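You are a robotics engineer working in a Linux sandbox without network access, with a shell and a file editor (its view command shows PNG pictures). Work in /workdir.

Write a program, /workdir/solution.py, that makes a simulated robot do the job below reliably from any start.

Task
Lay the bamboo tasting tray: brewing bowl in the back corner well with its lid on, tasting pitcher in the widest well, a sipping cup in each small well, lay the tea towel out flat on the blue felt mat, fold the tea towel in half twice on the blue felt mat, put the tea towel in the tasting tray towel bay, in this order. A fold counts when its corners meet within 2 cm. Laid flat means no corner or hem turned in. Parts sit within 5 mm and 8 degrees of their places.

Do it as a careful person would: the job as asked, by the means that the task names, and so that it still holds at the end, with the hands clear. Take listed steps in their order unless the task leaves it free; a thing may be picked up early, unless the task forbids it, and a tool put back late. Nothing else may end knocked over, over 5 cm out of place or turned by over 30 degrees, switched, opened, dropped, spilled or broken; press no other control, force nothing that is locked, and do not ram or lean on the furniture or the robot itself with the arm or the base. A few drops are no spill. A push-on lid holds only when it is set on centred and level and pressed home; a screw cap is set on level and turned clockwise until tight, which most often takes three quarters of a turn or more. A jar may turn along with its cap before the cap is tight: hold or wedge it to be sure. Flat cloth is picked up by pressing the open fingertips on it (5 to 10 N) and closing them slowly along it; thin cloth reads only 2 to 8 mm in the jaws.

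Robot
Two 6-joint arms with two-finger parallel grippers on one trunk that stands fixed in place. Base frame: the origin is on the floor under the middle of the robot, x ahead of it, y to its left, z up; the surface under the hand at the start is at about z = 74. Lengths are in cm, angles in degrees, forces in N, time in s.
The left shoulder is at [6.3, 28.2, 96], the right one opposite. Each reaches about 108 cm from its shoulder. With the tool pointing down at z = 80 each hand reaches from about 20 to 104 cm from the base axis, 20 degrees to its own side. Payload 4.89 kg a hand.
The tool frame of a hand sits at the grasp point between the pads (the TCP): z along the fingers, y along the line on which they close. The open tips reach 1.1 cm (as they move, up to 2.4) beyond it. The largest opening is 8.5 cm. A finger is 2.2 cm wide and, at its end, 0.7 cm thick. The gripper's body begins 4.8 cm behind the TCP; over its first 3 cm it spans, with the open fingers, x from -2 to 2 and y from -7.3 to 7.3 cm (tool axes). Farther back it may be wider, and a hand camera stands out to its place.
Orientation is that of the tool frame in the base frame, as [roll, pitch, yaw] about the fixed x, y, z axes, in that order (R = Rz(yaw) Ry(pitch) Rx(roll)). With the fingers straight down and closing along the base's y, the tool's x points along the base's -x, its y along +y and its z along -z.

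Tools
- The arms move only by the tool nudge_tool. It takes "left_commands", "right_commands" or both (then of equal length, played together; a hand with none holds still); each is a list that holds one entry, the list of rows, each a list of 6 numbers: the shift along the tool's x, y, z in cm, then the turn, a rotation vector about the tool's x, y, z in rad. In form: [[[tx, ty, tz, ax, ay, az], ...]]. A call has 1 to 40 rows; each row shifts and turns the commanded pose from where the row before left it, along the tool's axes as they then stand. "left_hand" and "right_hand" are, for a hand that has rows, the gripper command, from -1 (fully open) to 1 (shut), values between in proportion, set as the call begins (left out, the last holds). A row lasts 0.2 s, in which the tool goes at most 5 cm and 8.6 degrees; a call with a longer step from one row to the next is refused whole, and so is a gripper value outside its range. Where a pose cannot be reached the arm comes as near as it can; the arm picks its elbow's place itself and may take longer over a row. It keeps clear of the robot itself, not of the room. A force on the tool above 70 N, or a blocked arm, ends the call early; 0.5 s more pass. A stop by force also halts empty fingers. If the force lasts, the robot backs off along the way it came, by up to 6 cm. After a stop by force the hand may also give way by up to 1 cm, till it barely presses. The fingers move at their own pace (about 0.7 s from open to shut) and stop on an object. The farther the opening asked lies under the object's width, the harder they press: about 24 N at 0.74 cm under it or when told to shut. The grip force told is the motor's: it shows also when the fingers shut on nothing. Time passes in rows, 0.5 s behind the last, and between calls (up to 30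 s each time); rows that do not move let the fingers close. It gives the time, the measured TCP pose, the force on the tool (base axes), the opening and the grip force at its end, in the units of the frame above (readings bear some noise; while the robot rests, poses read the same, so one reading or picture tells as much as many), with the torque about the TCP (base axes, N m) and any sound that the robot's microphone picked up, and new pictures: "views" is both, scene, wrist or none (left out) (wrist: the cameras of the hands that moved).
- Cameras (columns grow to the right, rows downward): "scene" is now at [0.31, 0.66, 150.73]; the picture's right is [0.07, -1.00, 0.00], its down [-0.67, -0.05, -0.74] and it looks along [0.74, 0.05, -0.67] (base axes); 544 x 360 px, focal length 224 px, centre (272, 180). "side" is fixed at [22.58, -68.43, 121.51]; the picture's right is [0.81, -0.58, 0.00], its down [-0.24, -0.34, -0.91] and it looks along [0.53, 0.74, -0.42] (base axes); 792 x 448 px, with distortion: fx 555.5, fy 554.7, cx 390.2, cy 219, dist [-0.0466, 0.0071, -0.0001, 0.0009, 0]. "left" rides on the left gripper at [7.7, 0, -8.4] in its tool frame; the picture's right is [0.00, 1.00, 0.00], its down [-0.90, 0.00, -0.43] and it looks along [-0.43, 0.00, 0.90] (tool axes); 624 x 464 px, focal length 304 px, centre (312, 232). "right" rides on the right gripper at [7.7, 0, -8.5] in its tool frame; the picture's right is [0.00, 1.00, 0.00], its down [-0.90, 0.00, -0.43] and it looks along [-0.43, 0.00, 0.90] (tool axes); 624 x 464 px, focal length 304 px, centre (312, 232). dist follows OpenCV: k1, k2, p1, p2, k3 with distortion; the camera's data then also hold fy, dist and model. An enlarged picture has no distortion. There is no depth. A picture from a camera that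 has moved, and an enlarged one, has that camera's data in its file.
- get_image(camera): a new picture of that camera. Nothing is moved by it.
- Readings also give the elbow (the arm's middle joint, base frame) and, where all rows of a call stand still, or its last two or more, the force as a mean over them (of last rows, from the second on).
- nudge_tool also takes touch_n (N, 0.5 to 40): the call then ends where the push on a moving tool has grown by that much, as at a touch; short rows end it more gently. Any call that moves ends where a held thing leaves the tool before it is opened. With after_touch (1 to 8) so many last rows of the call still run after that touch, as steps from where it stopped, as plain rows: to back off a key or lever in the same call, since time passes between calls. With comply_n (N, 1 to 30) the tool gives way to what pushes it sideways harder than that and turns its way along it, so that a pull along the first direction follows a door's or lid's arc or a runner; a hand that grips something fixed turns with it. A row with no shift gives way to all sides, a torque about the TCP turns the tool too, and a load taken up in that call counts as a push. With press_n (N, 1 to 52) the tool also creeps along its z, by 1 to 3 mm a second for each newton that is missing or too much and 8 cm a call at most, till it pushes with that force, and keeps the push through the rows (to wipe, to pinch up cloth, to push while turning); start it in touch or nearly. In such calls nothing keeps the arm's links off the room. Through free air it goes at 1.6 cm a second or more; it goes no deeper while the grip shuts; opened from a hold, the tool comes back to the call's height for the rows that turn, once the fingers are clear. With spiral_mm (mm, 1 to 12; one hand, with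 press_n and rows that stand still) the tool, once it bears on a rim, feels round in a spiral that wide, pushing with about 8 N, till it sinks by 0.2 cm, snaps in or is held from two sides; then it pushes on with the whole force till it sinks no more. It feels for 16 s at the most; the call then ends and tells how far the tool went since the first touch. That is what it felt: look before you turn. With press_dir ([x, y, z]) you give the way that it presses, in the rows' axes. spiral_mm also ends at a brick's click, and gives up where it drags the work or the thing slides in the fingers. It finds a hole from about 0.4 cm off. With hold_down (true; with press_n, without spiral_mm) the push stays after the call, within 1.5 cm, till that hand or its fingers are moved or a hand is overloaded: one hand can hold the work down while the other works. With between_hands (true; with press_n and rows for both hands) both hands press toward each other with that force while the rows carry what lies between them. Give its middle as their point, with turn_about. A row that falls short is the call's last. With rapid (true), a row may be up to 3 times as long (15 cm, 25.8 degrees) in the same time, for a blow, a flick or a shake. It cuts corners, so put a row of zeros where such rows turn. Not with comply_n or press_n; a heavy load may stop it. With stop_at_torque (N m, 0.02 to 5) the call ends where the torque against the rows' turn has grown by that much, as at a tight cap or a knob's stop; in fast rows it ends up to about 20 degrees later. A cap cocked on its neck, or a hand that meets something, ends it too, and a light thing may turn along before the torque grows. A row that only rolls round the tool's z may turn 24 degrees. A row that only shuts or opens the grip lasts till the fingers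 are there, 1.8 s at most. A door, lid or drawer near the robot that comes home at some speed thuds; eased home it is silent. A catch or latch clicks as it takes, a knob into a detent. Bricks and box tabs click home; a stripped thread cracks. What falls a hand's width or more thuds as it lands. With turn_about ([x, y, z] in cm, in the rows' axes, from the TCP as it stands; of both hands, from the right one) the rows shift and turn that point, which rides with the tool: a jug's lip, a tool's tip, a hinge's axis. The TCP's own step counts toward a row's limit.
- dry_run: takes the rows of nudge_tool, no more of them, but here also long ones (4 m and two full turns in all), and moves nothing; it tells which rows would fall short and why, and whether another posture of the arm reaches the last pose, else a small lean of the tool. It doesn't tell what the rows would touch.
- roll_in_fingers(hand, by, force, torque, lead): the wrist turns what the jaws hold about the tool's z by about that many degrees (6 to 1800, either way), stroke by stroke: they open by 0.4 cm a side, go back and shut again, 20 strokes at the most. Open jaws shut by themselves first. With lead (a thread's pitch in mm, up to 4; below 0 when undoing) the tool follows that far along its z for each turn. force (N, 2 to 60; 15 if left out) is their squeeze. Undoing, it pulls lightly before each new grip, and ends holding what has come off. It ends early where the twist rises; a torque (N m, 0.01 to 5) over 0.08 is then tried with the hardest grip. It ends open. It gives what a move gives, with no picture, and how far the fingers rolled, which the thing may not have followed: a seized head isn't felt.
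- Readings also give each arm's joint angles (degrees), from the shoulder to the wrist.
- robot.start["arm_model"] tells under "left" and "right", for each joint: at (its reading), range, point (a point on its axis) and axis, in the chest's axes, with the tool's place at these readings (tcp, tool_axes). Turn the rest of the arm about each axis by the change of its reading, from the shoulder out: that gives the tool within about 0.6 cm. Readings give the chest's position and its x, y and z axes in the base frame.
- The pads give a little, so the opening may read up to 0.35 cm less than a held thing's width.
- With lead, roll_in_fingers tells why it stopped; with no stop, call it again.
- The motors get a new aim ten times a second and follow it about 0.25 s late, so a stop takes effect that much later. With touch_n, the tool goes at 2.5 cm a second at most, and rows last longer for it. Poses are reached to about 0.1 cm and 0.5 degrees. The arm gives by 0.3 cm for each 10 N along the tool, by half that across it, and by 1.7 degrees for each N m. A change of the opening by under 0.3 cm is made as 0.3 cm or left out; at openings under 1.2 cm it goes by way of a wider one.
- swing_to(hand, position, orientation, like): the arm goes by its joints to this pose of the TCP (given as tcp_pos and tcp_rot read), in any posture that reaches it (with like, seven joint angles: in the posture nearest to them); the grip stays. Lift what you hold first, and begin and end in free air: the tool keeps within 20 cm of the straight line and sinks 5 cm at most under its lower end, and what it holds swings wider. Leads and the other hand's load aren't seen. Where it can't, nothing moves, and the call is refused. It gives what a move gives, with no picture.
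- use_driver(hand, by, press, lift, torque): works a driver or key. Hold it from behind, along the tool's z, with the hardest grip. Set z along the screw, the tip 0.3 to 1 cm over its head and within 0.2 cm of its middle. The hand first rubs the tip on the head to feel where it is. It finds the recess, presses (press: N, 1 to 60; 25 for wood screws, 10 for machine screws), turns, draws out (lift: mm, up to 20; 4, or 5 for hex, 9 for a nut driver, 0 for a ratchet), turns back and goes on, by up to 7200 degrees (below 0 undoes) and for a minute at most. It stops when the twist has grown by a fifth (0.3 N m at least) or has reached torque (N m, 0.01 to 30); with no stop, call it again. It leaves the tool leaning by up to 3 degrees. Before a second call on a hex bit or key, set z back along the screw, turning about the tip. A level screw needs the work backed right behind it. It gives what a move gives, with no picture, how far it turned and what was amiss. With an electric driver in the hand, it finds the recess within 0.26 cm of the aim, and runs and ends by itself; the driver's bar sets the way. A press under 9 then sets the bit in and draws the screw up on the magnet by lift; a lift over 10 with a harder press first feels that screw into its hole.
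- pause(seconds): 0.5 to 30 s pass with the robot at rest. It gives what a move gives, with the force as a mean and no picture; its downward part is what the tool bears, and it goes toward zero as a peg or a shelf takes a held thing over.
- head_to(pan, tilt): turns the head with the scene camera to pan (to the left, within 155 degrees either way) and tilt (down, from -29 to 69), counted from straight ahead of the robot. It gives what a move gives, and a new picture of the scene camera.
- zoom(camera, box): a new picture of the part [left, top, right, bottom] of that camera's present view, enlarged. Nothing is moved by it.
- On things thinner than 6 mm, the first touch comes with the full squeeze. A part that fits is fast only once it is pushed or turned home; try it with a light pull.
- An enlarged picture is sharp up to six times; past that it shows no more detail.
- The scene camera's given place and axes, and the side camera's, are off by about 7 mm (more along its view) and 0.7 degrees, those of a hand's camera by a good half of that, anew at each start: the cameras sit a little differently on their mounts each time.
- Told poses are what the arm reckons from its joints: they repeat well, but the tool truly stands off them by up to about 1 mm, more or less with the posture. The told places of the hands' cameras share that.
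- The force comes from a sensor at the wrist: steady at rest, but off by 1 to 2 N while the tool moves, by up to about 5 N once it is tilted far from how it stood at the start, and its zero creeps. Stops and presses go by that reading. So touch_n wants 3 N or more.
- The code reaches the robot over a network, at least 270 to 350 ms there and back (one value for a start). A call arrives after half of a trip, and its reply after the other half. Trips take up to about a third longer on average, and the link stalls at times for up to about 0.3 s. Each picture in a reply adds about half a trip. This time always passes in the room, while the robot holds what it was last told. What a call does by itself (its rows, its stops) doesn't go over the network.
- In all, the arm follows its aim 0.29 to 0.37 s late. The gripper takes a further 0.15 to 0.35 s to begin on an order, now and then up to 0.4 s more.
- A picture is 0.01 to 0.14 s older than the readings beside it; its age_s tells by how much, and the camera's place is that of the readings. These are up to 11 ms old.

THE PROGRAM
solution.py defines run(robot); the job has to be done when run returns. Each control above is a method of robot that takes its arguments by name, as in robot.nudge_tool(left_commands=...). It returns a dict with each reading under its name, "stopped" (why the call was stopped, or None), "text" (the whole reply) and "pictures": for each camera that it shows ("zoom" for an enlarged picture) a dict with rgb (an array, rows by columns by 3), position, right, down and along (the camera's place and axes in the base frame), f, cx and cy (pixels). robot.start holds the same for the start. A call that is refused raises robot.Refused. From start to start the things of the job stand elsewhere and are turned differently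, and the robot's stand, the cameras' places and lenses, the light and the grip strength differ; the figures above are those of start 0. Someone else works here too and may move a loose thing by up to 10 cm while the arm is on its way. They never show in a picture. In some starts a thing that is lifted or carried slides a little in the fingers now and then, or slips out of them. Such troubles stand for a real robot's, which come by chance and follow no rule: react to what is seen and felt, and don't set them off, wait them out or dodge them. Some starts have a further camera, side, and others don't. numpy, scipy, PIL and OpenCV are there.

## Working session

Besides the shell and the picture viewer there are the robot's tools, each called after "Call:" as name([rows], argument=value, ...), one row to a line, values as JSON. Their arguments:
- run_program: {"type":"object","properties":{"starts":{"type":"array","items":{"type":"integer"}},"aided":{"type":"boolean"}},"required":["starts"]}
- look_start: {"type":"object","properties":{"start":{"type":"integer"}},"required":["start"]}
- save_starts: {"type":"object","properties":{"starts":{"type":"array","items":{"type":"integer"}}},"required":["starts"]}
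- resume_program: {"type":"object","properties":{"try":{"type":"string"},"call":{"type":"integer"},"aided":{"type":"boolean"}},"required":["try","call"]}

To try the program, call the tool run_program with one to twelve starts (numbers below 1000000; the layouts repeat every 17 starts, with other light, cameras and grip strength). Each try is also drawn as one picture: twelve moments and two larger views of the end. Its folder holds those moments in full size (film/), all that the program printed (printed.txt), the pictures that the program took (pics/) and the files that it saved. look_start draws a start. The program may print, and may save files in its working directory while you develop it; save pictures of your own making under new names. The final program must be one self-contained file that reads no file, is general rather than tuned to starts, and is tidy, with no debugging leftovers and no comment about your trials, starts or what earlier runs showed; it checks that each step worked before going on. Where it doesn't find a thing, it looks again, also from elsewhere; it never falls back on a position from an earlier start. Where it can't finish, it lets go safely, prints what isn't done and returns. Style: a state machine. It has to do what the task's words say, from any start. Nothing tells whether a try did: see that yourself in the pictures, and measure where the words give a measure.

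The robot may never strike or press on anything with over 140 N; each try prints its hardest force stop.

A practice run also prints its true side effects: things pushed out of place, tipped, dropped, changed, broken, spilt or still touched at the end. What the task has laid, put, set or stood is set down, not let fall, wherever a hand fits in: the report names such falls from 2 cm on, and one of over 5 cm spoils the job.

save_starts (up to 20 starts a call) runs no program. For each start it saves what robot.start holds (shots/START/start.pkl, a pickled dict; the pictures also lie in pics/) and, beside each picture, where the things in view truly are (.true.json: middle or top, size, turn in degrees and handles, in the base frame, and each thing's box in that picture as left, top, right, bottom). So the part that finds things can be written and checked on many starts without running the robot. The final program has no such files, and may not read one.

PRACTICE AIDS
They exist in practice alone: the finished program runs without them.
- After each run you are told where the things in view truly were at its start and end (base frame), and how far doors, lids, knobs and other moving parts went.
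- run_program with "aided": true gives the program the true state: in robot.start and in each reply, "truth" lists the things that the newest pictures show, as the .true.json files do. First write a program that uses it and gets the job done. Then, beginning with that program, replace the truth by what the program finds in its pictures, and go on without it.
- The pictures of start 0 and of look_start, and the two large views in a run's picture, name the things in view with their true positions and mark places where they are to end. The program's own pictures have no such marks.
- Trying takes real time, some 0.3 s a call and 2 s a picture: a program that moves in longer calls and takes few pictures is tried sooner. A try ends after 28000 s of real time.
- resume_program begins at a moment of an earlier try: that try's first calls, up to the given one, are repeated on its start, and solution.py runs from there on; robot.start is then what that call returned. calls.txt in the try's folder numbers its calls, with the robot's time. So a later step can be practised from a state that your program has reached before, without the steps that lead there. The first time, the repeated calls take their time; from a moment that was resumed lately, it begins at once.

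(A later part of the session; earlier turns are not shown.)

View /workdir/out/m.png

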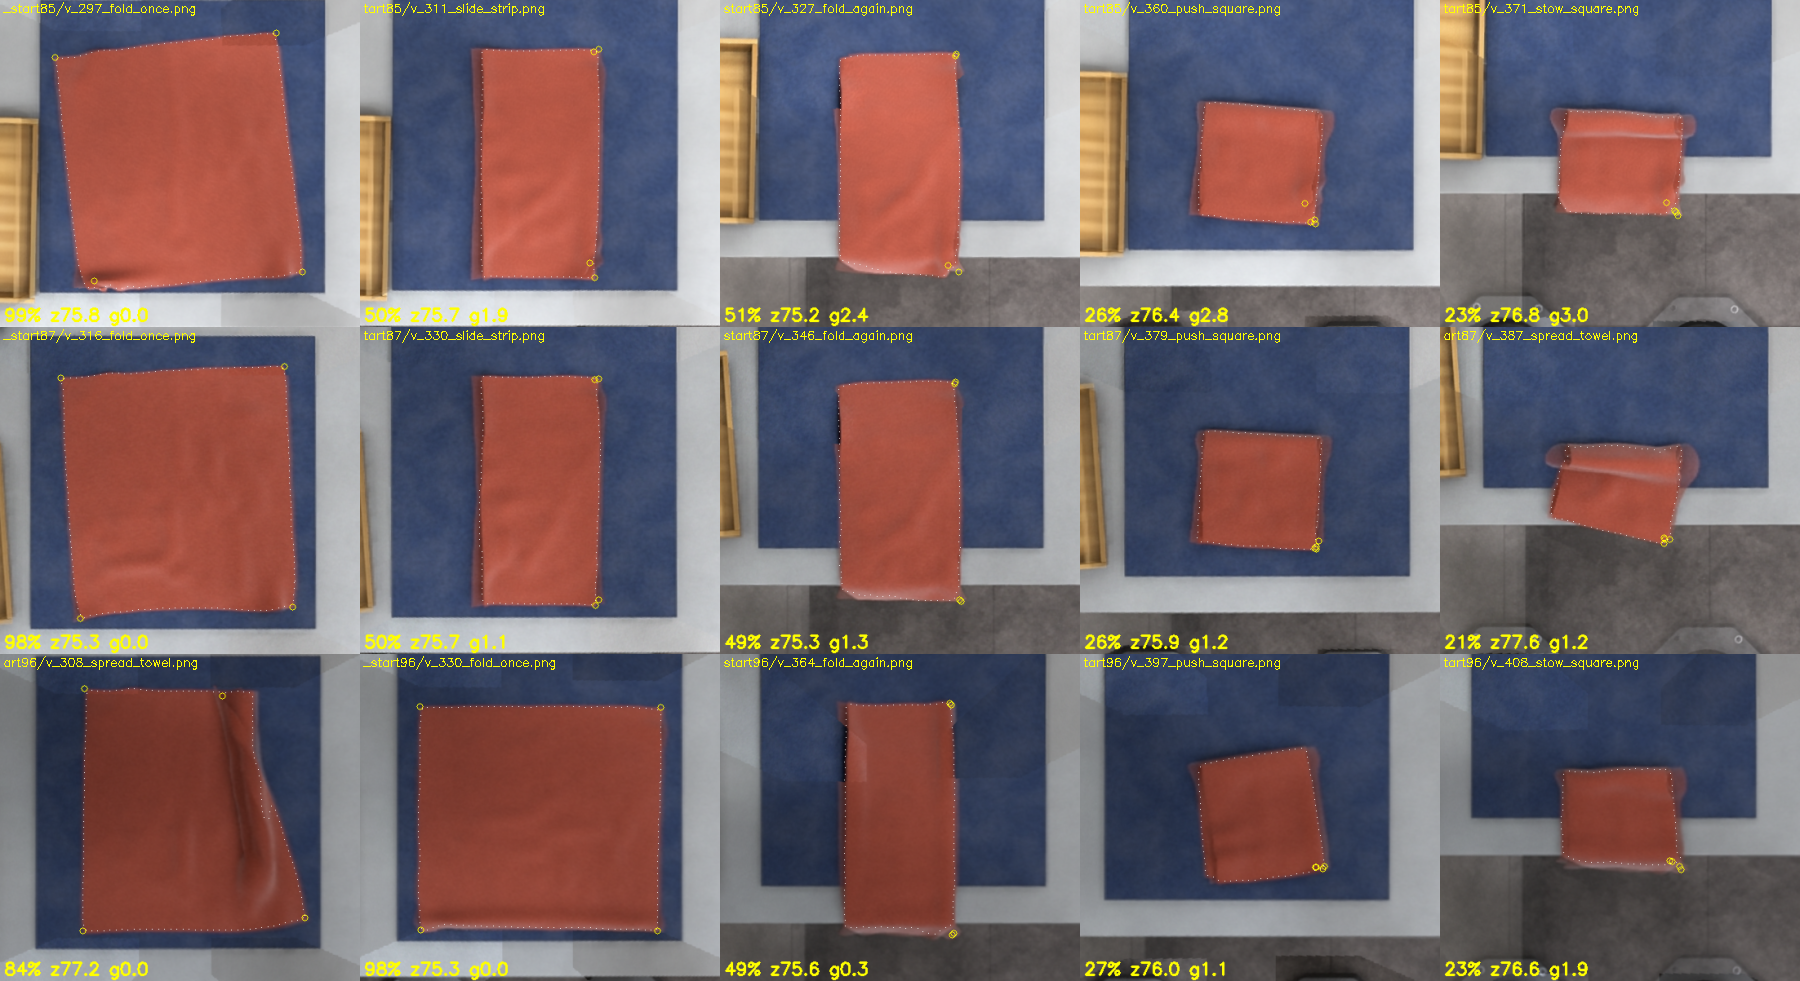

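```bash
cd /workdir && wc -l src/*.py && cat src/p0_geometry.py src/p1_robot.py
```

```text
  134 src/p0_geometry.py
  293 src/p1_robot.py
   68 src/p2_mat.py
  246 src/p3_tray.py
  111 src/p4_serve.py
  157 src/p5_towel.py
  321 src/p6_cloth.py
  101 src/p7_fold.py
  361 src/p8_job.py
 1792 total
"""Lay the bamboo tasting tray, then spread, fold and stow the tea towel.

Lengths are in cm, angles in degrees, places in the robot's base frame.
"""
from collections import Counter
from dataclasses import dataclass, replace
from functools import cached_property
from itertools import combinations, permutations, product

import cv2
import numpy as np
from scipy import ndimage
from scipy.optimize import least_squares
from scipy.spatial.transform import Rotation

HANDS = ("left", "right")
SIDE = {"left": 1.0, "right": -1.0}
UP = np.array([0.0, 0.0, 1.0])
FINGERS_DOWN = np.diag([-1.0, 1.0, -1.0])
TABLE_Z = 74.0
MAX_OPENING = 8.5
MAT_Z = TABLE_Z + 0.4
# How far the walls stand off the table's back and left edges.
WALL_GAP = 1.7
# The clearance that the arms keep from the walls and from each other.
LEAST_ROOM = 0.3

# Colours as hue, spread of the hue and least saturation.
BLUE = (222, 25, 0.25)
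BAMBOO = (36, 13, 0.28)
RED = (5, 17, 0.30)


class Trouble(Exception):
    """A step cannot be carried out."""


class Lost(Trouble):
    """The towel is not where it was looked for."""


# ---------------------------------------------------------------- geometry

def unit(v):
    v = np.asarray(v, float)
    return v / max(np.linalg.norm(v), 1e-9)


def dist(a, b):
    return float(np.linalg.norm(np.asarray(a, float) - b))


def heading(v):
    return float(np.degrees(np.arctan2(v[1], v[0])))


def direction(angle):
    return np.array([np.cos(np.radians(angle)), np.sin(np.radians(angle))])


def wrap(angle, period=360.0):
    return (angle + period / 2) % period - period / 2


def lifted(xy, z):
    """Points of the plane, put at height z."""
    xy = np.asarray(xy, float)[..., :2]
    return np.concatenate([xy, np.broadcast_to(z, xy.shape[:-1])[..., None]], -1)


def turn(axis, angle):
    return Rotation.from_rotvec(unit(axis) * np.radians(angle)).as_matrix()


def tool_down(yaw=0.0, lean=0.0):
    """Fingers down and closing across the heading yaw; a positive lean points them along it."""
    return turn(UP, yaw) @ turn((0, -1, 0), lean) @ FINGERS_DOWN


def tip_reach(opening):
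    """How far the fingertips stand beyond the TCP."""
    return 2.4 - 5.7 * (1 - np.sqrt(1 - ((opening / 2 - 0.55) / 5.7) ** 2))


def gripper_points(position, rotation, opening):
    """Points on the outside of the fingers, the gripper's body and the camera."""
    tip, pad = tip_reach(opening), opening / 2
    profile = [(1.1, pad, tip), (1.1, pad + 0.7, tip), (1.1, pad + 0.9, tip - 1.5), (1.1, pad + 1.3, tip - 3),
               (1.6, pad + 2.8, tip - 4.5), (2.0, pad + 3.1, -4.8), (2.0, pad / 2, -4.8), (10.0, 2.2, -8.0)]
    local = [(x * across, y * side, z) for x, y, z in profile for across in (-1, 0, 1) for side in (-1, 1)
             if x < 5 or across > 0]
    return position + np.array(local) @ rotation.T


def beads(a, b, radius, count):
    """A capsule as rows of x, y, z, radius."""
    return np.column_stack([np.linspace(a, b, count), np.full(count, radius)])


def gap(first, second):
    """The least clearance between two sets of spheres."""
    apart = np.linalg.norm(first[:, None, :3] - second[None, :, :3], axis=-1)
    return float((apart - first[:, None, 3] - second[None, :, 3]).min())


@dataclass
class Rect:
    """A rectangle in the plane; size[0] runs along the heading yaw."""
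    centre: np.ndarray
    yaw: float
    size: np.ndarray

    @classmethod
    def around(cls, points):
        """The smallest rectangle round the points, with its yaw within 45 degrees of straight ahead."""
        centre, size, angle = cv2.minAreaRect(np.asarray(points, np.float32))
        yaw = wrap(angle, 90.0)
        return cls(np.array(centre), yaw, np.array(size if round((angle - yaw) / 90) % 2 == 0 else size[::-1]))

    @property
    def axes(self):
        return np.array([direction(self.yaw), direction(self.yaw + 90)])

    def at(self, *local):
        return self.centre + np.array(local) @ self.axes

    def local(self, points):
        return (np.asarray(points, float)[..., :2] - self.centre) @ self.axes.T

    def outside(self, points):
        """How far the points lie outside the rectangle; negative inside."""
        return (np.abs(self.local(points)) - self.size / 2).max(-1)




# ---------------------------------------------------------------- arms and cameras

class Arm:
    """Closed-form kinematics of one arm, in the elbow-up posture that it starts in."""

    def __init__(self, start, hand):
        model = start["arm_model"][hand]
        point, axis = np.array(model["point"]), np.array(model["axis"])
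        self.base = point[0] + start["chest position"]
        self.side = SIDE[hand]
        across = axis[1]

        def in_plane(v):
            return np.linalg.norm(v - across * (v @ across))

        self.upper = in_plane(point[3] - point[1])
        self.fore = in_plane(point[4] - point[3])
        self.offset = abs((point[5] - point[0]) @ across)
        self.wrist_link = abs((point[6] - point[5]) @ axis[5])
        self.tool_link = abs((model["tcp"] - point[5]) @ axis[6])

    def solve(self, position, rotation):
        """The joints' places for a tool pose, the reach left over and the wrist's roll."""
        wrist = position - self.tool_link * rotation[:, 2]
        flat = (wrist - self.base)[:2]
        swing = np.degrees(np.arcsin(min(1.0, self.offset / np.linalg.norm(flat))))
        ahead = lifted(direction(heading(flat) + self.side * swing), 0.0)
        left = np.cross(UP, ahead)
        link = unit(np.cross(rotation[:, 2], left))
        knuckle = wrist - self.wrist_link * link
        end = knuckle + self.side * self.offset * left
        span = dist(end, self.base)
        along = (span ** 2 + self.upper ** 2 - self.fore ** 2) / (2 * span)
        chord = unit(end - self.base)
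        rise = np.sqrt(max(self.upper ** 2 - along ** 2, 0.0))
        return dict(wrist=wrist, knuckle=knuckle, end=end, outward=self.side * left,
                    elbow=self.base + along * chord + rise * np.cross(chord, left),
                    spare=self.upper + self.fore - span,
                    roll=np.degrees(np.arctan2(rotation[:, 1] @ link, -rotation[:, 0] @ link)))

    def reaches(self, position, rotation):
        joints = self.solve(position, rotation)
        return joints["spare"] > 0.3 and abs(joints["roll"]) < 171

    def blendable(self, position, rotation):
        """A pose as place, yaw and lean, so that blends of two never wind the wrist past its stop."""
        *_, z, w = Rotation.from_matrix(rotation @ FINGERS_DOWN).as_quat()
        ahead = heading(position - self.base) + 10 * self.side
        yaw = ahead + wrap(np.degrees(2 * np.arctan2(z, w)) - ahead)
        lean = Rotation.from_matrix(turn(UP, -yaw) @ rotation @ FINGERS_DOWN).as_rotvec()
        return np.r_[position, np.radians(yaw), lean[:2]]

    @staticmethod
    def unblended(numbers):
        spin = Rotation.from_rotvec(numbers[3] * UP) * Rotation.from_rotvec([*numbers[4:], 0.0])
        return numbers[:3], spin.as_matrix() @ FINGERS_DOWN

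    def spheres(self, position, rotation):
        """The forearm, the wrist, the gripper's body and the camera."""
        j = self.solve(position, rotation)
        link = unit(j["wrist"] - j["knuckle"])

        def on_tool(*local):
            return position + rotation @ local

        return np.vstack([
            beads(j["elbow"], j["elbow"] - 14 * j["outward"], 5.8, 3),
            beads(j["elbow"], j["end"], 4.2, 9),
            beads(j["end"] + 2 * j["outward"], j["knuckle"], 4.2, 5),
            beads(j["knuckle"] - 2 * link, j["wrist"], 4.2, 4),
            beads(j["wrist"] - 2 * rotation[:, 2], on_tool(0, 0, -11), 4.3, 5),
            beads(on_tool(0, -4.5, -6), on_tool(0, 4.5, -6), 2.6, 4),
            beads(on_tool(8, 0, -9.5), on_tool(8, 0, -9.5), 3.0, 1)])


def white_balance(rgb):
    """Gains that make the pale, bright parts of a picture grey."""
    colours = rgb[::4, ::4].reshape(-1, 3) + 1.0
    pale = colours[colours.min(1) > 0.68 * colours.max(1)]
    if len(pale) < 200:
        return np.ones(3)
    pale = pale[pale.sum(1) >= np.percentile(pale.sum(1), 60)]
    return 1 / np.median(pale / pale.mean(1, keepdims=True), 0)


@dataclass
class View:
    """A picture with the pose and the lens of its camera."""
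    rgb: np.ndarray
    position: np.ndarray
    axes: np.ndarray
    focal: float
    centre: np.ndarray
    clear: np.ndarray

    @classmethod
    def of(cls, picture, gains):
        axes = np.column_stack([picture["right"], picture["down"], picture["along"]])
        rgb = (picture["rgb"] * gains / 255).astype(np.float32)
        return cls(rgb, np.array(picture["position"], float), Rotation.from_matrix(axes).as_matrix(),
                   picture["f"], np.array([picture["cx"], picture["cy"]]), np.ones(rgb.shape[:2], np.float32))

    def without(self, points):
        """The same picture with the body that these points span marked as hiding what lies behind it."""
        hull = cv2.convexHull(np.clip(self.project(points), -9999, 9999).astype(np.int32))
        return replace(self, clear=cv2.fillConvexPoly(self.clear.copy(), hull, 0.0))

    def without_fingers(self, position, rotation, opening=MAX_OPENING):
        tip, pad, view = tip_reach(opening), opening / 2, self
        boxes = [((-2.0, 2.0), (-7.6, 7.6), (-6.5, -4.7))]
        for side in (-1, 1):
            boxes.append(((-1.35, 1.35), (side * (pad - 0.2), side * (pad + 1.0)), (-3.5, tip + 0.25)))
            boxes.append(((-1.7, 1.7), (side * (pad - 0.5), side * (pad + 3.3)), (-5.0, tip - 4.1)))
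        for box in boxes:
            view = view.without(position + np.array(list(product(*box))) @ rotation.T)
        return view

    @cached_property
    def hsv(self):
        return cv2.cvtColor(cv2.GaussianBlur(self.rgb, (0, 0), 0.8), cv2.COLOR_RGB2HSV)

    def coloured(self, colour):
        """1 where the picture shows that colour, else 0."""
        hue, spread, saturation = colour
        return ((np.abs(wrap(self.hsv[..., 0] - hue)) < spread) & (self.hsv[..., 1] > saturation)
                & (self.hsv[..., 2] > 0.07)).astype(np.float32)

    def shifted(self, error):
        """The same picture with a mounting error (cm and rad, in the camera's axes) taken out."""
        return replace(self, position=self.position + self.axes @ error[:3],
                       axes=self.axes @ Rotation.from_rotvec(error[3:6]).as_matrix())

    def project(self, points):
        local = (np.asarray(points, float) - self.position) @ self.axes
        return self.centre + self.focal * local[..., :2] / np.maximum(local[..., 2:], 1e-3)

    def rays(self, pixels):
        return lifted((np.asarray(pixels, float) - self.centre) / self.focal, 1.0) @ self.axes.T

    def on_plane(self, pixels, z):
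        rays = self.rays(pixels)
        return (self.position + rays * (z - self.position[2]) / rays[..., 2:])[..., :2]

    def sample(self, image, points, outside=0.0):
        """The values of an image of this view's size at a 2-D array of points."""
        uv = np.clip(self.project(points) - 0.5, -9, 9999).astype(np.float32)
        return cv2.remap(image, uv[..., 0], uv[..., 1], cv2.INTER_LINEAR,
                         borderMode=cv2.BORDER_CONSTANT, borderValue=(outside,) * 3)


class Body:
    """The robot's controls in terms of poses in the base frame. A path is a list of (position, rotation)."""

    def __init__(self, robot):
        self.robot = robot
        self.state = robot.start
        self.arm = {hand: Arm(robot.start, hand) for hand in HANDS}
        self.camera_error = {hand: np.zeros(6) for hand in HANDS}
        self.gains = {name: white_balance(picture["rgb"]) for name, picture in robot.start["pictures"].items()}
        self.walls = np.full(2, np.inf)

    def position(self, hand):
        return np.array(self.state[hand + "_tcp_pos"], float)

    def rotation(self, hand):
        return Rotation.from_euler("xyz", self.state[hand + "_tcp_rot"], degrees=True).as_matrix()

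    def pose(self, hand):
        return self.position(hand), self.rotation(hand)

    def opening(self, hand):
        return self.state[hand + "_grip_width"]

    def squeeze(self, hand):
        return self.state[hand + "_finger_force"]

    def force(self, hand):
        return np.array(self.state.get(hand + "_mean force", self.state[hand + "_ft_force"]), float)

    def look(self, hand):
        picture = self.robot.get_image(camera=hand)["pictures"][hand]
        view = View.of(picture, self.gains[hand]).shifted(self.camera_error[hand])
        return view.without_fingers(*self.pose(hand), self.opening(hand))

    def overview(self, pan=0):
        return View.of(self.robot.head_to(pan=pan, tilt=45)["pictures"]["scene"], self.gains["scene"])

    def room(self, poses):
        """The least clearance of the arms from the walls and from each other; negative if out of reach."""
        if not all(self.arm[hand].reaches(*pose) for hand, pose in poses.items()):
            return -9.0
        balls = {hand: self.arm[hand].spheres(*poses.get(hand, self.pose(hand))) for hand in HANDS}
        return min(gap(*balls.values()), *((self.walls - balls[hand][:, :2] - balls[hand][:, 3:]).min()
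                                           for hand in poses))

    def steps(self, paths, step=4.5, start=None):
        """The poses, row by row, that take the hands along their paths in step with each other."""
        now = {hand: self.arm[hand].blendable(*(start[hand] if start else self.pose(hand))) for hand in paths}
        steps = []
        for goals in zip(*paths.values()):
            ends = {hand: self.arm[hand].blendable(*goal) for hand, goal in zip(paths, goals)}
            legs = [ends[hand] - now[hand] for hand in paths]
            count = max(max(np.linalg.norm(leg[:3]) / step, (abs(leg[3]) + np.linalg.norm(leg[4:])) / 0.148)
                        for leg in legs)
            for share in np.linspace(0, 1, int(count) + 2)[1:]:
                steps.append({hand: Arm.unblended(now[hand] + share * leg) for hand, leg in zip(paths, legs)})
            now = ends
        return steps

    def is_free(self, paths, start=None):
        """Whether the paths keep clear; from a tight spot they may lead out, but no further in."""
        before = self.room(start or {hand: self.pose(hand) for hand in paths})
        for poses in self.steps(paths, start=start):
            room = self.room(poses)
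            if room < min(LEAST_ROOM, before - 0.02):
                return False
            before = room
        return before >= LEAST_ROOM

    def rows(self, paths, step):
        """Each hand's steps along its path as shifts and turns in the tool's axes."""
        rows = {hand: [] for hand in paths}
        last = {hand: self.pose(hand) for hand in paths}
        for poses in self.steps(paths, step):
            for hand, (position, rotation) in poses.items():
                before, axes = last[hand]
                rows[hand].append([*((position - before) @ axes).tolist(),
                                   *Rotation.from_matrix(axes.T @ rotation).as_rotvec().tolist()])
            last = poses
        return rows

    def allows(self, paths):
        """Whether the robot itself finds a short way within its joints' ranges and clear of its own body."""
        call = {hand + "_commands": [part] for hand, part in self.rows(paths, 3.0).items()}
        return self.is_free(paths) and "fall short" not in self.robot.dry_run(**call)["text"]

    def move(self, paths, step=4.5, opening=None, settle=0, **options):
        """Follow the paths; gives the reason if the hands did not get to their ends."""
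        rows = {hand: part + [[0.0] * 6] * settle for hand, part in self.rows(paths, step).items()}
        last = {hand: path[-1] if path else self.pose(hand) for hand, path in paths.items()}
        for first in range(0, len(next(iter(rows.values()))), 40):
            call = {hand + "_commands": [part[first:first + 40]] for hand, part in rows.items()}
            if opening is not None and first == 0:
                call.update({hand + "_hand": float(1 - 2 * opening / MAX_OPENING) for hand in rows})
            self.state = self.robot.nudge_tool(**call, **options)
            if self.state["stopped"]:
                return self.state["stopped"]
        if "press_n" not in options and any(
                dist(self.position(hand), position) > 1.0 or np.trace(self.rotation(hand).T @ rotation) < 2.99
                for hand, (position, rotation) in last.items()):
            return "the arm fell short"
        return None

    def go(self, paths, **options):
        """A move through free air, which has to be possible and to arrive."""
        if not self.is_free(paths):
            raise Trouble("no free way for the arm")
        reason = self.move(paths, **options)
        if reason:
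            raise Trouble(reason)

    def travel(self, hand, pose, **options):
        """Go to a pose above the table, by way of open space where the straight way is not free."""
        here, base = self.pose(hand), self.arm[hand].base
        z = max(here[0][2], pose[0][2], TABLE_Z + 20)
        ways = [[pose]]
        for hub in (lifted(base[:2] + 72 * unit((pose[0] - base)[:2]), z), np.array([68.0, 24.0 * SIDE[hand], z])):
            ways += [[(hub, here[1]), (hub, pose[1]), pose], [(hub, tool_down()), (hub, pose[1]), pose]]
        self.go({hand: next((way for way in ways if self.is_free({hand: way})), ways[0])}, **options)

    def travel_both(self, poses, **options):
        """Both hands go to poses above the table: together if they can, else one makes way for the other."""
        if self.is_free({hand: [pose] for hand, pose in poses.items()}):
            return self.go({hand: [pose] for hand, pose in poses.items()}, **options)
        self.park(*HANDS)
        for hand, pose in poses.items():
            self.travel(hand, pose, **options)

    def park(self, *hands):
        """Take these hands, open, to their own sides, high above the table."""
        for hand in sorted(hands, key=lambda hand: -SIDE[hand] * self.position(hand)[1]):
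            self.travel(hand, (np.array([64.0, 38.0 * SIDE[hand], TABLE_Z + 28]), tool_down()), opening=MAX_OPENING)

    def hold(self, hands, rows=1, **options):
        """Rows that stand still, for working the fingers or pressing."""
        return self.move({hand: [] for hand in hands}, settle=rows, **options)

    def shift(self, hands, by, **options):
        return self.move({hand: [(self.position(hand) + by, self.rotation(hand))] for hand in hands}, **options)
```

```bash
cd /workdir && cat src/p5_towel.py src/p6_cloth.py
```

```text
# ---------------------------------------------------------------- seeing the towel

TOWEL_SIZE = np.array([27.4, 29.6])
CLOTH_Z = MAT_Z + 0.15


@dataclass
class Corner:
    """A tip of the towel's outline, the two ways along the outline, and how likely it is a free corner."""
    point: np.ndarray
    onward: np.ndarray
    back: np.ndarray
    bluntness: float
    score: float
    index: int


def outward(onward):
    """The normal that points out of an anticlockwise outline."""
    return np.array([onward[1], -onward[0]])


def red_blot(patch, views, z, near):
    """The towel-coloured stretch of the patch that lies nearest to a place, and where each view is clear."""
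    clear = np.array([patch.seen(view, view.clear, z) > 0.99 for view in views])
    red = np.array([patch.seen(view, view.coloured(RED), z) > 0.5 for view in views])
    mask = ndimage.binary_closing((red | ~clear).all(0) & clear.any(0), iterations=2)
    labels, count = ndimage.label(ndimage.binary_opening(ndimage.binary_fill_holes(mask), iterations=2))
    blots = [blot for blot in (labels == k + 1 for k in range(count)) if blot.sum() * patch.step ** 2 > 80]
    if not blots:
        raise Lost("the towel is not to be seen")
    return min(blots, key=lambda blot: dist(patch.points[blot].mean(0), near)), clear


class Towel:
    """The towel's anticlockwise outline, from pictures taken from above."""
    STEP = 0.25

    def __init__(self, views, near, z=CLOTH_Z):
        self.patch = patch = Patch(near, 36.0, 0.12)
        self.mask, clear = red_blot(patch, views, z, near)
        self.area = self.mask.sum() * patch.step ** 2
        self.centre = patch.points[self.mask].mean(0)
        unseen = ~ndimage.binary_erosion(clear.any(0))
        self.whole = (ndimage.binary_dilation(self.mask, iterations=4) & unseen).sum() < 30
        inner = ndimage.binary_erosion(self.mask, iterations=3)
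        self.shades = [np.where(seen & inner, np.log(patch.seen(view, view.rgb, z).mean(-1) + 0.02), np.nan)
                       for view, seen in zip(views, clear)]
        contours, _ = cv2.findContours(self.mask.T.astype(np.uint8), cv2.RETR_EXTERNAL, cv2.CHAIN_APPROX_NONE)
        loop = ndimage.gaussian_filter1d(patch.place(max(contours, key=len)[:, 0]), 1.5, axis=0, mode="wrap")
        if cv2.contourArea(loop.astype(np.float32), oriented=True) < 0:
            loop = loop[::-1]
        way = np.r_[0, np.cumsum(np.linalg.norm(np.roll(loop, -1, 0) - loop, axis=1))]
        self.outline = np.column_stack([np.interp(np.arange(0, way[-1], self.STEP), way[:-1], part, period=way[-1])
                                        for part in loop.T])
        self.box = Rect.around(self.outline)

    def rim(self, point, normal):
        """The point, moved along the normal onto the outline close to it; None if there is none."""
        offsets = self.outline - point
        beyond = offsets @ normal
        close = (np.abs(offsets @ outward(normal)) < 1.1) & (np.abs(beyond) < 3.5)
        return point + np.percentile(beyond[close], 80) * normal if close.any() else None

    @cached_property
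    def corners(self):
        """The outline's tips."""
        points = self.outline @ (1, 1j)
        bend = np.angle((np.roll(points, -8) - points) / (points - np.roll(points, 8)), deg=True)
        tips = np.nonzero((bend > 30) & (bend == ndimage.maximum_filter1d(bend, 17, mode="wrap")))[0]
        return [self.corner(tip) for tip in tips]

    def corner(self, index):
        """Judge a tip: a free corner is square, sharp, straight and evenly lit."""
        points = np.roll(self.outline @ (1, 1j), -index)
        arms, middles, wobble = [], [], 0.0
        for arm in (points[3:20], points[-3:-20:-1]):
            along = np.polyfit(np.arange(len(arm)), arm, 1)[0]
            arms.append(along / abs(along))
            middles.append(arm.mean())
            wobble += ((arm - arm.mean()) / arms[-1]).imag.std()
        angle = np.angle(arms[1] / arms[0], deg=True) % 360
        meet = middles[0] + arms[0] * ((middles[1] - middles[0]) / arms[1]).imag / (arms[0] / arms[1]).imag
        blunt = abs(meet - points[0])
        point, onward, back = (np.array([v.real, v.imag]) for v in (meet if blunt < 0.6 else points[0], *arms))
        close = np.linalg.norm(self.patch.points - point, axis=-1) < 5
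        shades = [shade[close & np.isfinite(shade)] for shade in self.shades]
        uneven = max([np.ptp(np.percentile(shade, (2, 98))) for shade in shades if len(shade) > 20], default=1.0)
        score = np.exp(-((angle - 90) / 25) ** 2 - (wobble / 0.3) ** 2 - (blunt / 1.2) ** 2 - (uneven / 0.5) ** 2)
        return Corner(point, onward, back, blunt, score, index)

    def hems(self):
        """Pairs of tips in anticlockwise order, each with the likelihood that they are the ends of one hem."""
        pairs = []
        for first, second in permutations(self.corners, 2):
            span = dist(first.point, second.point)
            way = np.roll(self.outline, -first.index, 0)[:(second.index - first.index) % len(self.outline)]
            if 11 < span < TOWEL_SIZE[1] + 1.5 and len(way) < len(self.outline) / 2:
                bow = np.abs((way - first.point) @ outward(unit(second.point - first.point))).mean()
                shape = (max(TOWEL_SIZE[0] - span, 0) / 9) ** 2 + (bow / 2) ** 2
                pairs.append(((first.score + 0.08) * (second.score + 0.08) * np.exp(-shape), first, second))
        return sorted(pairs, key=lambda pair: -pair[0])

    @cached_property
    def quad(self):
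        """The outline's points that lie farthest into the corners of its box, anticlockwise from the far right."""
        return np.array([self.outline[np.argmax(self.box.local(self.outline) @ signs)]
                         for signs in ((1, -1), (1, 1), (-1, 1), (-1, -1))])

    @cached_property
    def dent(self):
        """How far the outline falls back, at a side or a corner, from the rectangle that its sides follow."""
        def rect(p):
            return Rect(p[:2], p[2], p[3:])

        box = rect(least_squares(lambda p: rect(p).outside(self.outline), np.r_[self.box.centre, self.box.yaw, self.box.size],
                                 loss="cauchy", f_scale=0.15).x)
        corners = [box.at(*box.size / 2 * signs) for signs in product((-1, 1), repeat=2)]
        return max(-box.outside(self.outline).min(), *(np.linalg.norm(self.outline - corner, axis=1).min() for corner in corners))

    def is_flat(self, lifts):
        """Whether it shows its whole area, with no corner or hem turned in; each lift leaves a little more crease."""
        creased = np.clip(lifts - 1, 0, 4)
        return self.area > (0.95 - 0.008 * creased) * TOWEL_SIZE.prod() and self.dent < 1.95 + 0.12 * creased

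    def is_folded(self, size):
        """Whether it fills a rectangle of that size: layers that are out of line make it larger and ragged."""
        excess = self.box.size - size
        return excess.max() < 1.3 and excess.min() > -5.5 and self.area > 0.87 * self.box.size.prod()

    def near_corners(self):
        """The two corners of the end that points to the robot."""
        end = self.outline[self.outline[:, 0] < self.outline[:, 0].min() + 6]
        return {hand: end[np.argmax(SIDE[hand] * end[:, 1] - end[:, 0])] for hand in HANDS}

    def flank(self, hand, x):
        """Where the line of the towel's left or right side crosses that x."""
        start = max(self.outline[:, 0].min() + 2, x + 3)
        slices = [self.outline[np.argsort(np.abs(self.outline[:, 0] - at))[:6]] for at in start + np.arange(7)]
        points = np.array([part[np.argmax(SIDE[hand] * part[:, 1])] for part in slices])
        return np.polyval(np.polyfit(*points.T, 1), x)

    def extent(self, y):
        """The least and the greatest x of the outline at that y."""
        xs = self.outline[np.abs(self.outline[:, 1] - y) < max(1.1, np.abs(self.outline[:, 1] - y).min() + 0.1), 0]
        return xs.min(), xs.max()

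    def has_moved(self, view, point):
        """Whether a newer picture shows the outline near a point elsewhere."""
        patch = self.patch
        band = ndimage.binary_dilation(self.mask, iterations=20) & ~ndimage.binary_erosion(self.mask, iterations=4)
        where = ~band & (np.linalg.norm(patch.points - point, axis=-1) < 7) & (patch.seen(view, view.clear, CLOTH_Z) > 0.99)
        red = patch.seen(view, view.coloured(RED), CLOTH_Z) > 0.5
        return any(part.sum() > 300 and (red != self.mask)[part].mean() > 0.3
                   for part in (where & self.mask, where & ~self.mask))


# ---------------------------------------------------------------- handling the towel

PINCH_FORCE = 7.0
# A pinch from above creases the cloth and catches only its top layer. Where that matters, the towel is brought
# to stand out over the table's edge, and the fingers clamp it flat from the side.
CLAMP_LEANS, CLAMP_MARGIN = (-75, -70, -65, -60, -54), 2.3
FACING_TURNS = {"left": 180, "right": 0}
FACING_SPLAYS = {"left": 14, "right": 14}


def by_tips(tips, rotation, opening=0.0):
    """The tool's pose that puts the fingertips at a point."""
    return tips - tip_reach(opening) * rotation[:, 2], rotation


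def as_paths(stations):
    """A list of poses for each hand, from a list of stations that each give all hands' poses."""
    return {hand: [station[hand] for station in stations] for hand in stations[0]}


def all_raised(poses, by):
    return {hand: raised(pose, by) for hand, pose in poses.items()}


@dataclass
class Pinch:
    """Where a hand takes the cloth: the middle between the open fingertips, and the tool's pose."""
    point: np.ndarray
    pose: tuple
    opening: float


class Cloth:
    """Looking at the towel, taking hold of it, carrying it and letting go of it."""

    def __init__(self, body, mat, edge):
        self.body, self.mat, self.edge = body, mat, edge
        self.misses = self.shakes = 0

    def tips(self, hand):
        position, rotation = self.body.pose(hand)
        return position + tip_reach(self.body.opening(hand)) * rotation[:, 2]

    def reaching(self, hand, tips, rotation):
        """The pose with shut fingertips at a point, leaning away from the arm's base as far as it has to."""
        arm = self.body.arm[hand]
        axis = np.cross(lifted(tips - arm.base, 0.0), UP)
        poses = (by_tips(tips, turn(axis, lean) @ rotation) for lean in range(0, 50, 2))
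        return next((pose for pose in poses if arm.solve(*pose)["spare"] > 1.2), by_tips(tips, rotation))

    def abreast(self, middle, z, span, turns, line=90.0, lean=0.0, splays=None):
        """Both hands at a height over the mat, on a line of that heading from the right hand to the left one.

        They close across the line, lean about it, and splay apart along it to leave room for the wrists.
        """
        along, splays = direction(line), splays or dict.fromkeys(HANDS, 2 * max(14.5 - span, 0.0))
        return {hand: self.reaching(hand, lifted(middle + SIDE[hand] * span / 2 * along, MAT_Z + z),
                                    turn(lifted(along, 0.0), lean) @ tool_down(line + turns[hand], splays[hand]))
                for hand in HANDS}

    def facing(self, points, z, lean):
        """Both hands with their fingertips over these points, closing forward and back."""
        left, right = (points[hand] for hand in HANDS)
        return self.abreast((left + right) / 2, z, dist(left, right), FACING_TURNS, heading(left - right), lean,
                            FACING_SPLAYS)

    def views_from(self, middle, z, lean=0.0):
        self.body.travel_both(self.abreast(middle, z, 22.0, FACING_TURNS, lean=lean), opening=MAX_OPENING, settle=1)
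        return {hand: self.body.look(hand) for hand in HANDS}

    def look(self, near):
        """The towel as both hands see it from either side of a place."""
        views = self.views_from(np.array([min(near[0], self.mat.centre[0]) - 2, near[1]]), 26.6)
        return Towel(list(views.values()), near)

    # ---- pinching

    def pinch(self, hand, point, yaw, opening):
        """Open fingertips on the cloth, closing across the heading yaw, as upright as may be; None if out of reach."""
        arm, z = self.body.arm[hand], MAT_Z if self.mat.outside(point) < 1 else TABLE_Z
        if point[0] < self.edge + 0.8:
            return None
        for lean in sorted(range(-36, 37, 2), key=abs):
            rotation = tool_down(yaw, lean)
            pose = by_tips(lifted(point, z + 1.1 * abs(rotation[2, 0])), rotation, opening)
            if all(arm.reaches(*raised(pose, by)) for by in (-0.5, 5.0)) and arm.solve(*pose)["spare"] > 0.7:
                return Pinch(point, pose, opening)
        return None

    def pinch_on_rim(self, hand, towel, point, normal, yaw, opening, inset):
        """A pinch on the towel's outline; after a miss it takes more of the cloth."""
        rim, more = towel.rim(point, normal), 0.4 * (self.misses % 4)
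        return None if rim is None else self.pinch(hand, rim - (inset + more) * normal, yaw, opening + 1.5 * more)

    def take(self, towel, pinches):
        """See that the cloth still lies there, press the open fingertips on it and close them along it."""
        body, hands = self.body, list(pinches)
        if None in pinches.values():
            raise Trouble("the towel is out of reach")
        body.travel_both({hand: raised(pinch.pose, 5.0) for hand, pinch in pinches.items()},
                         opening=pinches[hands[0]].opening)
        if any(towel.has_moved(body.look(hand), pinch.point) for hand, pinch in pinches.items()):
            raise Trouble("the towel is no longer where it was")
        body.move({hand: [raised(pinch.pose, 0.5)] for hand, pinch in pinches.items()}, step=0.5, touch_n=4)
        for _ in range(3):
            body.hold(hands, rows=4, press_n=PINCH_FORCE)
            if all(body.force(hand)[2] > PINCH_FORCE / 2 for hand in hands):
                break
        body.hold(hands, rows=2, opening=0.0, press_n=PINCH_FORCE)
        body.shift(hands, 0.6 * UP, step=0.4)
        for hand in hands:
            if self.holds(hand) and body.squeeze(hand) < 12:
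                body.hold([hand], opening=body.opening(hand) + 0.35)
                body.hold([hand], rows=2, opening=0.0)
        self.misses = 0 if all(self.holds(hand) for hand in hands) else self.misses + 1
        if self.misses:
            raise Trouble("the fingers did not catch the towel")

    # ---- clamping at the table's edge

    def lanes(self, towel):
        """The y at which each hand is to take the towel's near end."""
        return {hand: towel.flank(hand, self.edge - 1) - SIDE[hand] * CLAMP_MARGIN for hand in HANDS}

    def overhangs(self, towel):
        """How far the towel stands out over the edge in each lane; where it droops, a look from the front tells."""
        lanes = self.lanes(towel)
        overhangs = {hand: self.edge - towel.extent(y)[0] for hand, y in lanes.items()}
        if max(overhangs.values()) > 0:
            views = self.views_from(np.array([self.edge - 16, np.mean(list(lanes.values()))]), 22.0, -25.0)
            for hand, view in views.items():
                patch = Patch((self.edge - 6, lanes[hand]), (6.0, 0.5), 0.1)
                red = patch.seen(view, view.coloured(RED), TABLE_Z).mean(1).sum() * patch.step
                overhangs[hand] = red if red > 0.2 else min(overhangs[hand], 0.0)
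        return overhangs

    def clamp(self, towel, overhangs, layers):
        """Bring the lower fingers up under the overhanging end, and shut them on so many layers."""
        body, lanes = self.body, self.lanes(towel)
        depth = np.clip(max(overhangs.values()) + 0.2, 3.5, 7.0)
        opening = min(depth + 2.5, MAX_OPENING)

        def lower_tips(x, z, lean):
            points = {hand: np.array([self.edge + x, y]) for hand, y in lanes.items()}
            poses = {}
            for hand, (position, rotation) in self.facing(points, TABLE_Z - MAT_Z + z, lean).items():
                upward = rotation[:, 1] * np.sign(rotation[2, 1])
                middle = position + tip_reach(0.0) * rotation[:, 2] + opening / 2 * upward
                poses[hand] = by_tips(middle, rotation, opening)
            return poses

        body.travel_both(lower_tips(-4.6, 10.0, -37), opening=opening)
        ways = ([lower_tips(x, z, lean) for x, z in ((-4.8, 0.0), (-3.8, -depth), (-0.55, -depth), (-0.55, 0.9))]
                for lean in CLAMP_LEANS)
        way = next((way for way in ways if body.allows(as_paths(way))), None)
        if way is None:
            raise Trouble("the hands cannot get under the towel")
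        body.go(as_paths(way[:2]), step=3.0)
        body.move(as_paths(way[2:]), step=1.0, touch_n=8)
        body.hold(HANDS, rows=2, opening=0.0)
        if min(body.opening(hand) for hand in HANDS) < 0.07 * layers:
            self.release(HANDS, opening)
            raise Trouble("the fingers did not catch all layers")

    def held_at(self, x, z, lean):
        """Both hands at that distance from the table's edge, each straight ahead of where it is."""
        return self.facing({hand: np.array([self.edge + x, self.tips(hand)[1]]) for hand in HANDS}, z, lean)

    # ---- holding

    def span(self):
        return dist(self.tips("left")[:2], self.tips("right")[:2])

    def holds(self, hand):
        return 0.05 < self.body.opening(hand) < 2.5 and self.body.squeeze(hand) > 1.5

    def carry(self, stations, step=2.2, settle=1):
        self.body.go(as_paths(stations), step=step, settle=settle)
        if not all(self.holds(hand) for hand in stations[0]):
            raise Trouble("the towel has left the fingers")

    def release(self, hands, opening):
        """Open the fingers and draw them off the cloth: backward where they lie flat, else along themselves."""
        body, paths = self.body, {}
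        body.hold(hands, rows=2, opening=opening)
        for hand in hands:
            position, rotation = body.pose(hand)
            back = -rotation[:, 2]
            ways = [(3, 0), (3, 5)]
            if back[2] < 0.7:
                back, ways = np.array([-1.0, 0.0, 0.0]), [(4.4, 0.5), (5.4, 3), (5.4, 9)]
            paths[hand] = [(position + far * back + high * UP, rotation) for far, high in ways]
        body.move(paths, step=1.2)

    def put_down(self):
        """Lay a hanging towel on the mat, however it is held, and let go of it."""
        body = self.body
        holding = [hand for hand in HANDS if self.holds(hand)]
        height = max([self.tips(hand)[2] - MAT_Z for hand in holding], default=0.0)
        if height > 5:
            between = (self.tips("left") - self.tips("right"))[:2]
            line = heading(between)
            turns = {hand: 180 * (body.rotation(hand)[:2, 0] @ between > 0) for hand in HANDS}
            paths = as_paths([self.abreast(self.mat.centre + (x, 0), z, np.linalg.norm(between), turns, line)
                              for x, z in ((height / 4, height), (-height / 4, 2.0))])
            if len(holding) == 1 and np.linalg.norm(between) > 32 or not body.is_free(paths):
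                paths = {hand: [by_tips(lifted(self.mat.centre + (x, 0), MAT_Z + z), body.rotation(hand))
                                for x, z in ((0, height), (-height / 4, 3.0))] for hand in holding[:1]}
            body.move(paths, step=2.2)
        if holding:
            self.release(HANDS if height < 5 else holding, 4.0)


# ---------------------------------------------------------------- spreading the towel

HEM_OPENING, HEM_INSET, HEM_MARGIN = 3.6, 0.8, 1.6
HANG_HEIGHT, TIP_HANG_HEIGHT, LAY_LEAN = 31.0, 42.0, 20.0
# A tip that scores less is rather a fold with the corner tucked under it; the wrist turns to swing that out.
FREE_CORNER_SCORE, SWING = 0.5, 30.0


class Spreading(Cloth):
    """The towel is lifted by the two ends of a hem, hangs out and is drawn over the mat."""

    def lift_stations(self, pinches, turns):
        left, right = (pinches[hand].point for hand in HANDS)
        middle, span, line = (left + right) / 2, dist(left, right) - 0.5, heading(left - right)
        return [self.abreast(middle + share * (self.mat.centre - middle), 6 + (HANG_HEIGHT - 6) * share, span, turns,
                             line + share * wrap(90 - line)) for share in np.linspace(0, 1, 5)]

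    def lay_stations(self, span, turns, swung):
        """The hanging towel touches down beyond the mat's middle and is drawn out towards the robot."""
        return [*(self.abreast(self.mat.centre + (x, 0), z, span, swung)
                  for x, z in ((22, HANG_HEIGHT), (22, 29), (17, 23), (-10.5, 5))),
                self.abreast(self.mat.centre + (-14.2, 0), 1.4, span, turns, lean=LAY_LEAN)]

    def plan_lift(self, towel):
        """The best hem to lift the towel by, as each hand's pinch and its turns against the hem; None if none does.

        Turning the towel over leaves its creases standing up, which matters the more, the flatter it lies.
        """
        most, best = 0.0, None
        flip_worth = 0.25 if towel.area > 0.8 * TOWEL_SIZE.prod() else 0.6
        for merit, first, second in towel.hems():
            ends = [(first.point + HEM_MARGIN * first.onward, outward(first.onward), heading(first.onward)),
                    (second.point + HEM_MARGIN * second.back, -outward(second.back), heading(second.back))]
            tucked = {"left": first.score < min(second.score, FREE_CORNER_SCORE),
                      "right": second.score < min(first.score, FREE_CORNER_SCORE)}
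            for flipped, halves in product((False, True), product((0, 180), repeat=2)):
                worth = merit * (flip_worth if flipped else 1.0) * 0.97 ** (sum(halves) / 180)
                if worth <= most:
                    continue
                pinches = {hand: self.pinch_on_rim(hand, towel, point, normal, yaw + half, HEM_OPENING, HEM_INSET)
                           for hand, (point, normal, yaw), half in zip(HANDS, ends[::-1] if flipped else ends, halves)}
                if None in pinches.values():
                    continue
                turns = {"left": 180 + halves[0], "right": halves[1]}
                swung = {hand: turns[hand] - SIDE[hand] * SWING * (tucked[hand] and not flipped) for hand in HANDS}
                poses = {hand: pinch.pose for hand, pinch in pinches.items()}
                stations = [poses, *self.lift_stations(pinches, turns), *self.lay_stations(26.0, turns, swung)]
                if self.body.is_free(as_paths(stations), start=all_raised(poses, 5)):
                    most, best = worth, (pinches, turns, swung)
        return best

    def pull(self):
        """How hard the towel draws the hands together."""
        self.body.hold(HANDS, rows=3)
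        return (self.body.force("right") - self.body.force("left"))[1] / 2

    def stretch(self, turns):
        """Part the hands till the hem between them is just taut; gives their distance."""
        span, slack = self.span(), self.pull()
        while span < 31:
            span += 1.0
            self.carry([self.abreast(self.mat.centre, HANG_HEIGHT, span, turns)], step=0.4, settle=0)
            pull = self.pull() - slack
            if pull > 0.9:
                return span - pull / 2.2
        return span

    def pat(self, points):
        """Press the shut fingertips on the creases at these points."""
        body = self.body
        body.travel_both(self.facing(points, 3.5, 0.0), opening=0.0, settle=2)
        body.move(as_paths([self.facing(points, 0.0, 0.0)]), step=0.5, touch_n=6)
        body.hold(HANDS, rows=3, press_n=10)
        body.shift(HANDS, 5 * UP, step=1.5)

    def spread(self, towel, pinches, turns, swung):
        self.take(towel, pinches)
        self.carry(self.lift_stations(pinches, turns), step=2.5)
        stations = self.lay_stations(self.stretch(turns), turns, swung)
        self.carry(stations[:1], settle=10)
        self.carry(stations[1:])
        creases = {hand: self.tips(hand)[:2] for hand in HANDS}
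        self.release(HANDS, 5.5)
        self.pat(creases)

    def shake_out(self, towel):
        """Lift the towel by the top layer at one tip till it hangs free, and draw it slantwise over the mat."""
        body = self.body
        body.park(*HANDS)
        tips = np.roll(sorted(towel.corners, key=lambda corner: corner.point.sum()), -self.shakes)
        self.shakes += 1
        for corner, hand, half in product(tips, HANDS[::-1], (0, 180)):
            inward = unit(corner.onward + corner.back)
            point = np.maximum(corner.point + 3.2 * inward, (self.edge + 2.6, -np.inf))
            pinch = self.pinch(hand, point, heading(inward) + half, 4.2 + 0.6 * (self.misses % 4))
            if pinch is None:
                continue
            places = [(point - self.mat.centre, 5), ((0, 0), TIP_HANG_HEIGHT), ((20, 20 * SIDE[hand]), TIP_HANG_HEIGHT),
                      ((-13, -12 * SIDE[hand]), 5), ((-15, -14 * SIDE[hand]), 1.6)]
            stations = [{hand: self.reaching(hand, lifted(self.mat.centre + place, MAT_Z + z),
                                             tool_down(heading(inward) + half))} for place, z in places]
            if body.is_free(as_paths(stations), start={hand: pinch.pose}):
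                self.take(towel, {hand: pinch})
                self.carry(stations[:3], settle=10)
                self.carry(stations[3:])
                return self.release([hand], 5.5)
        raise Trouble("no way to take the towel")
```

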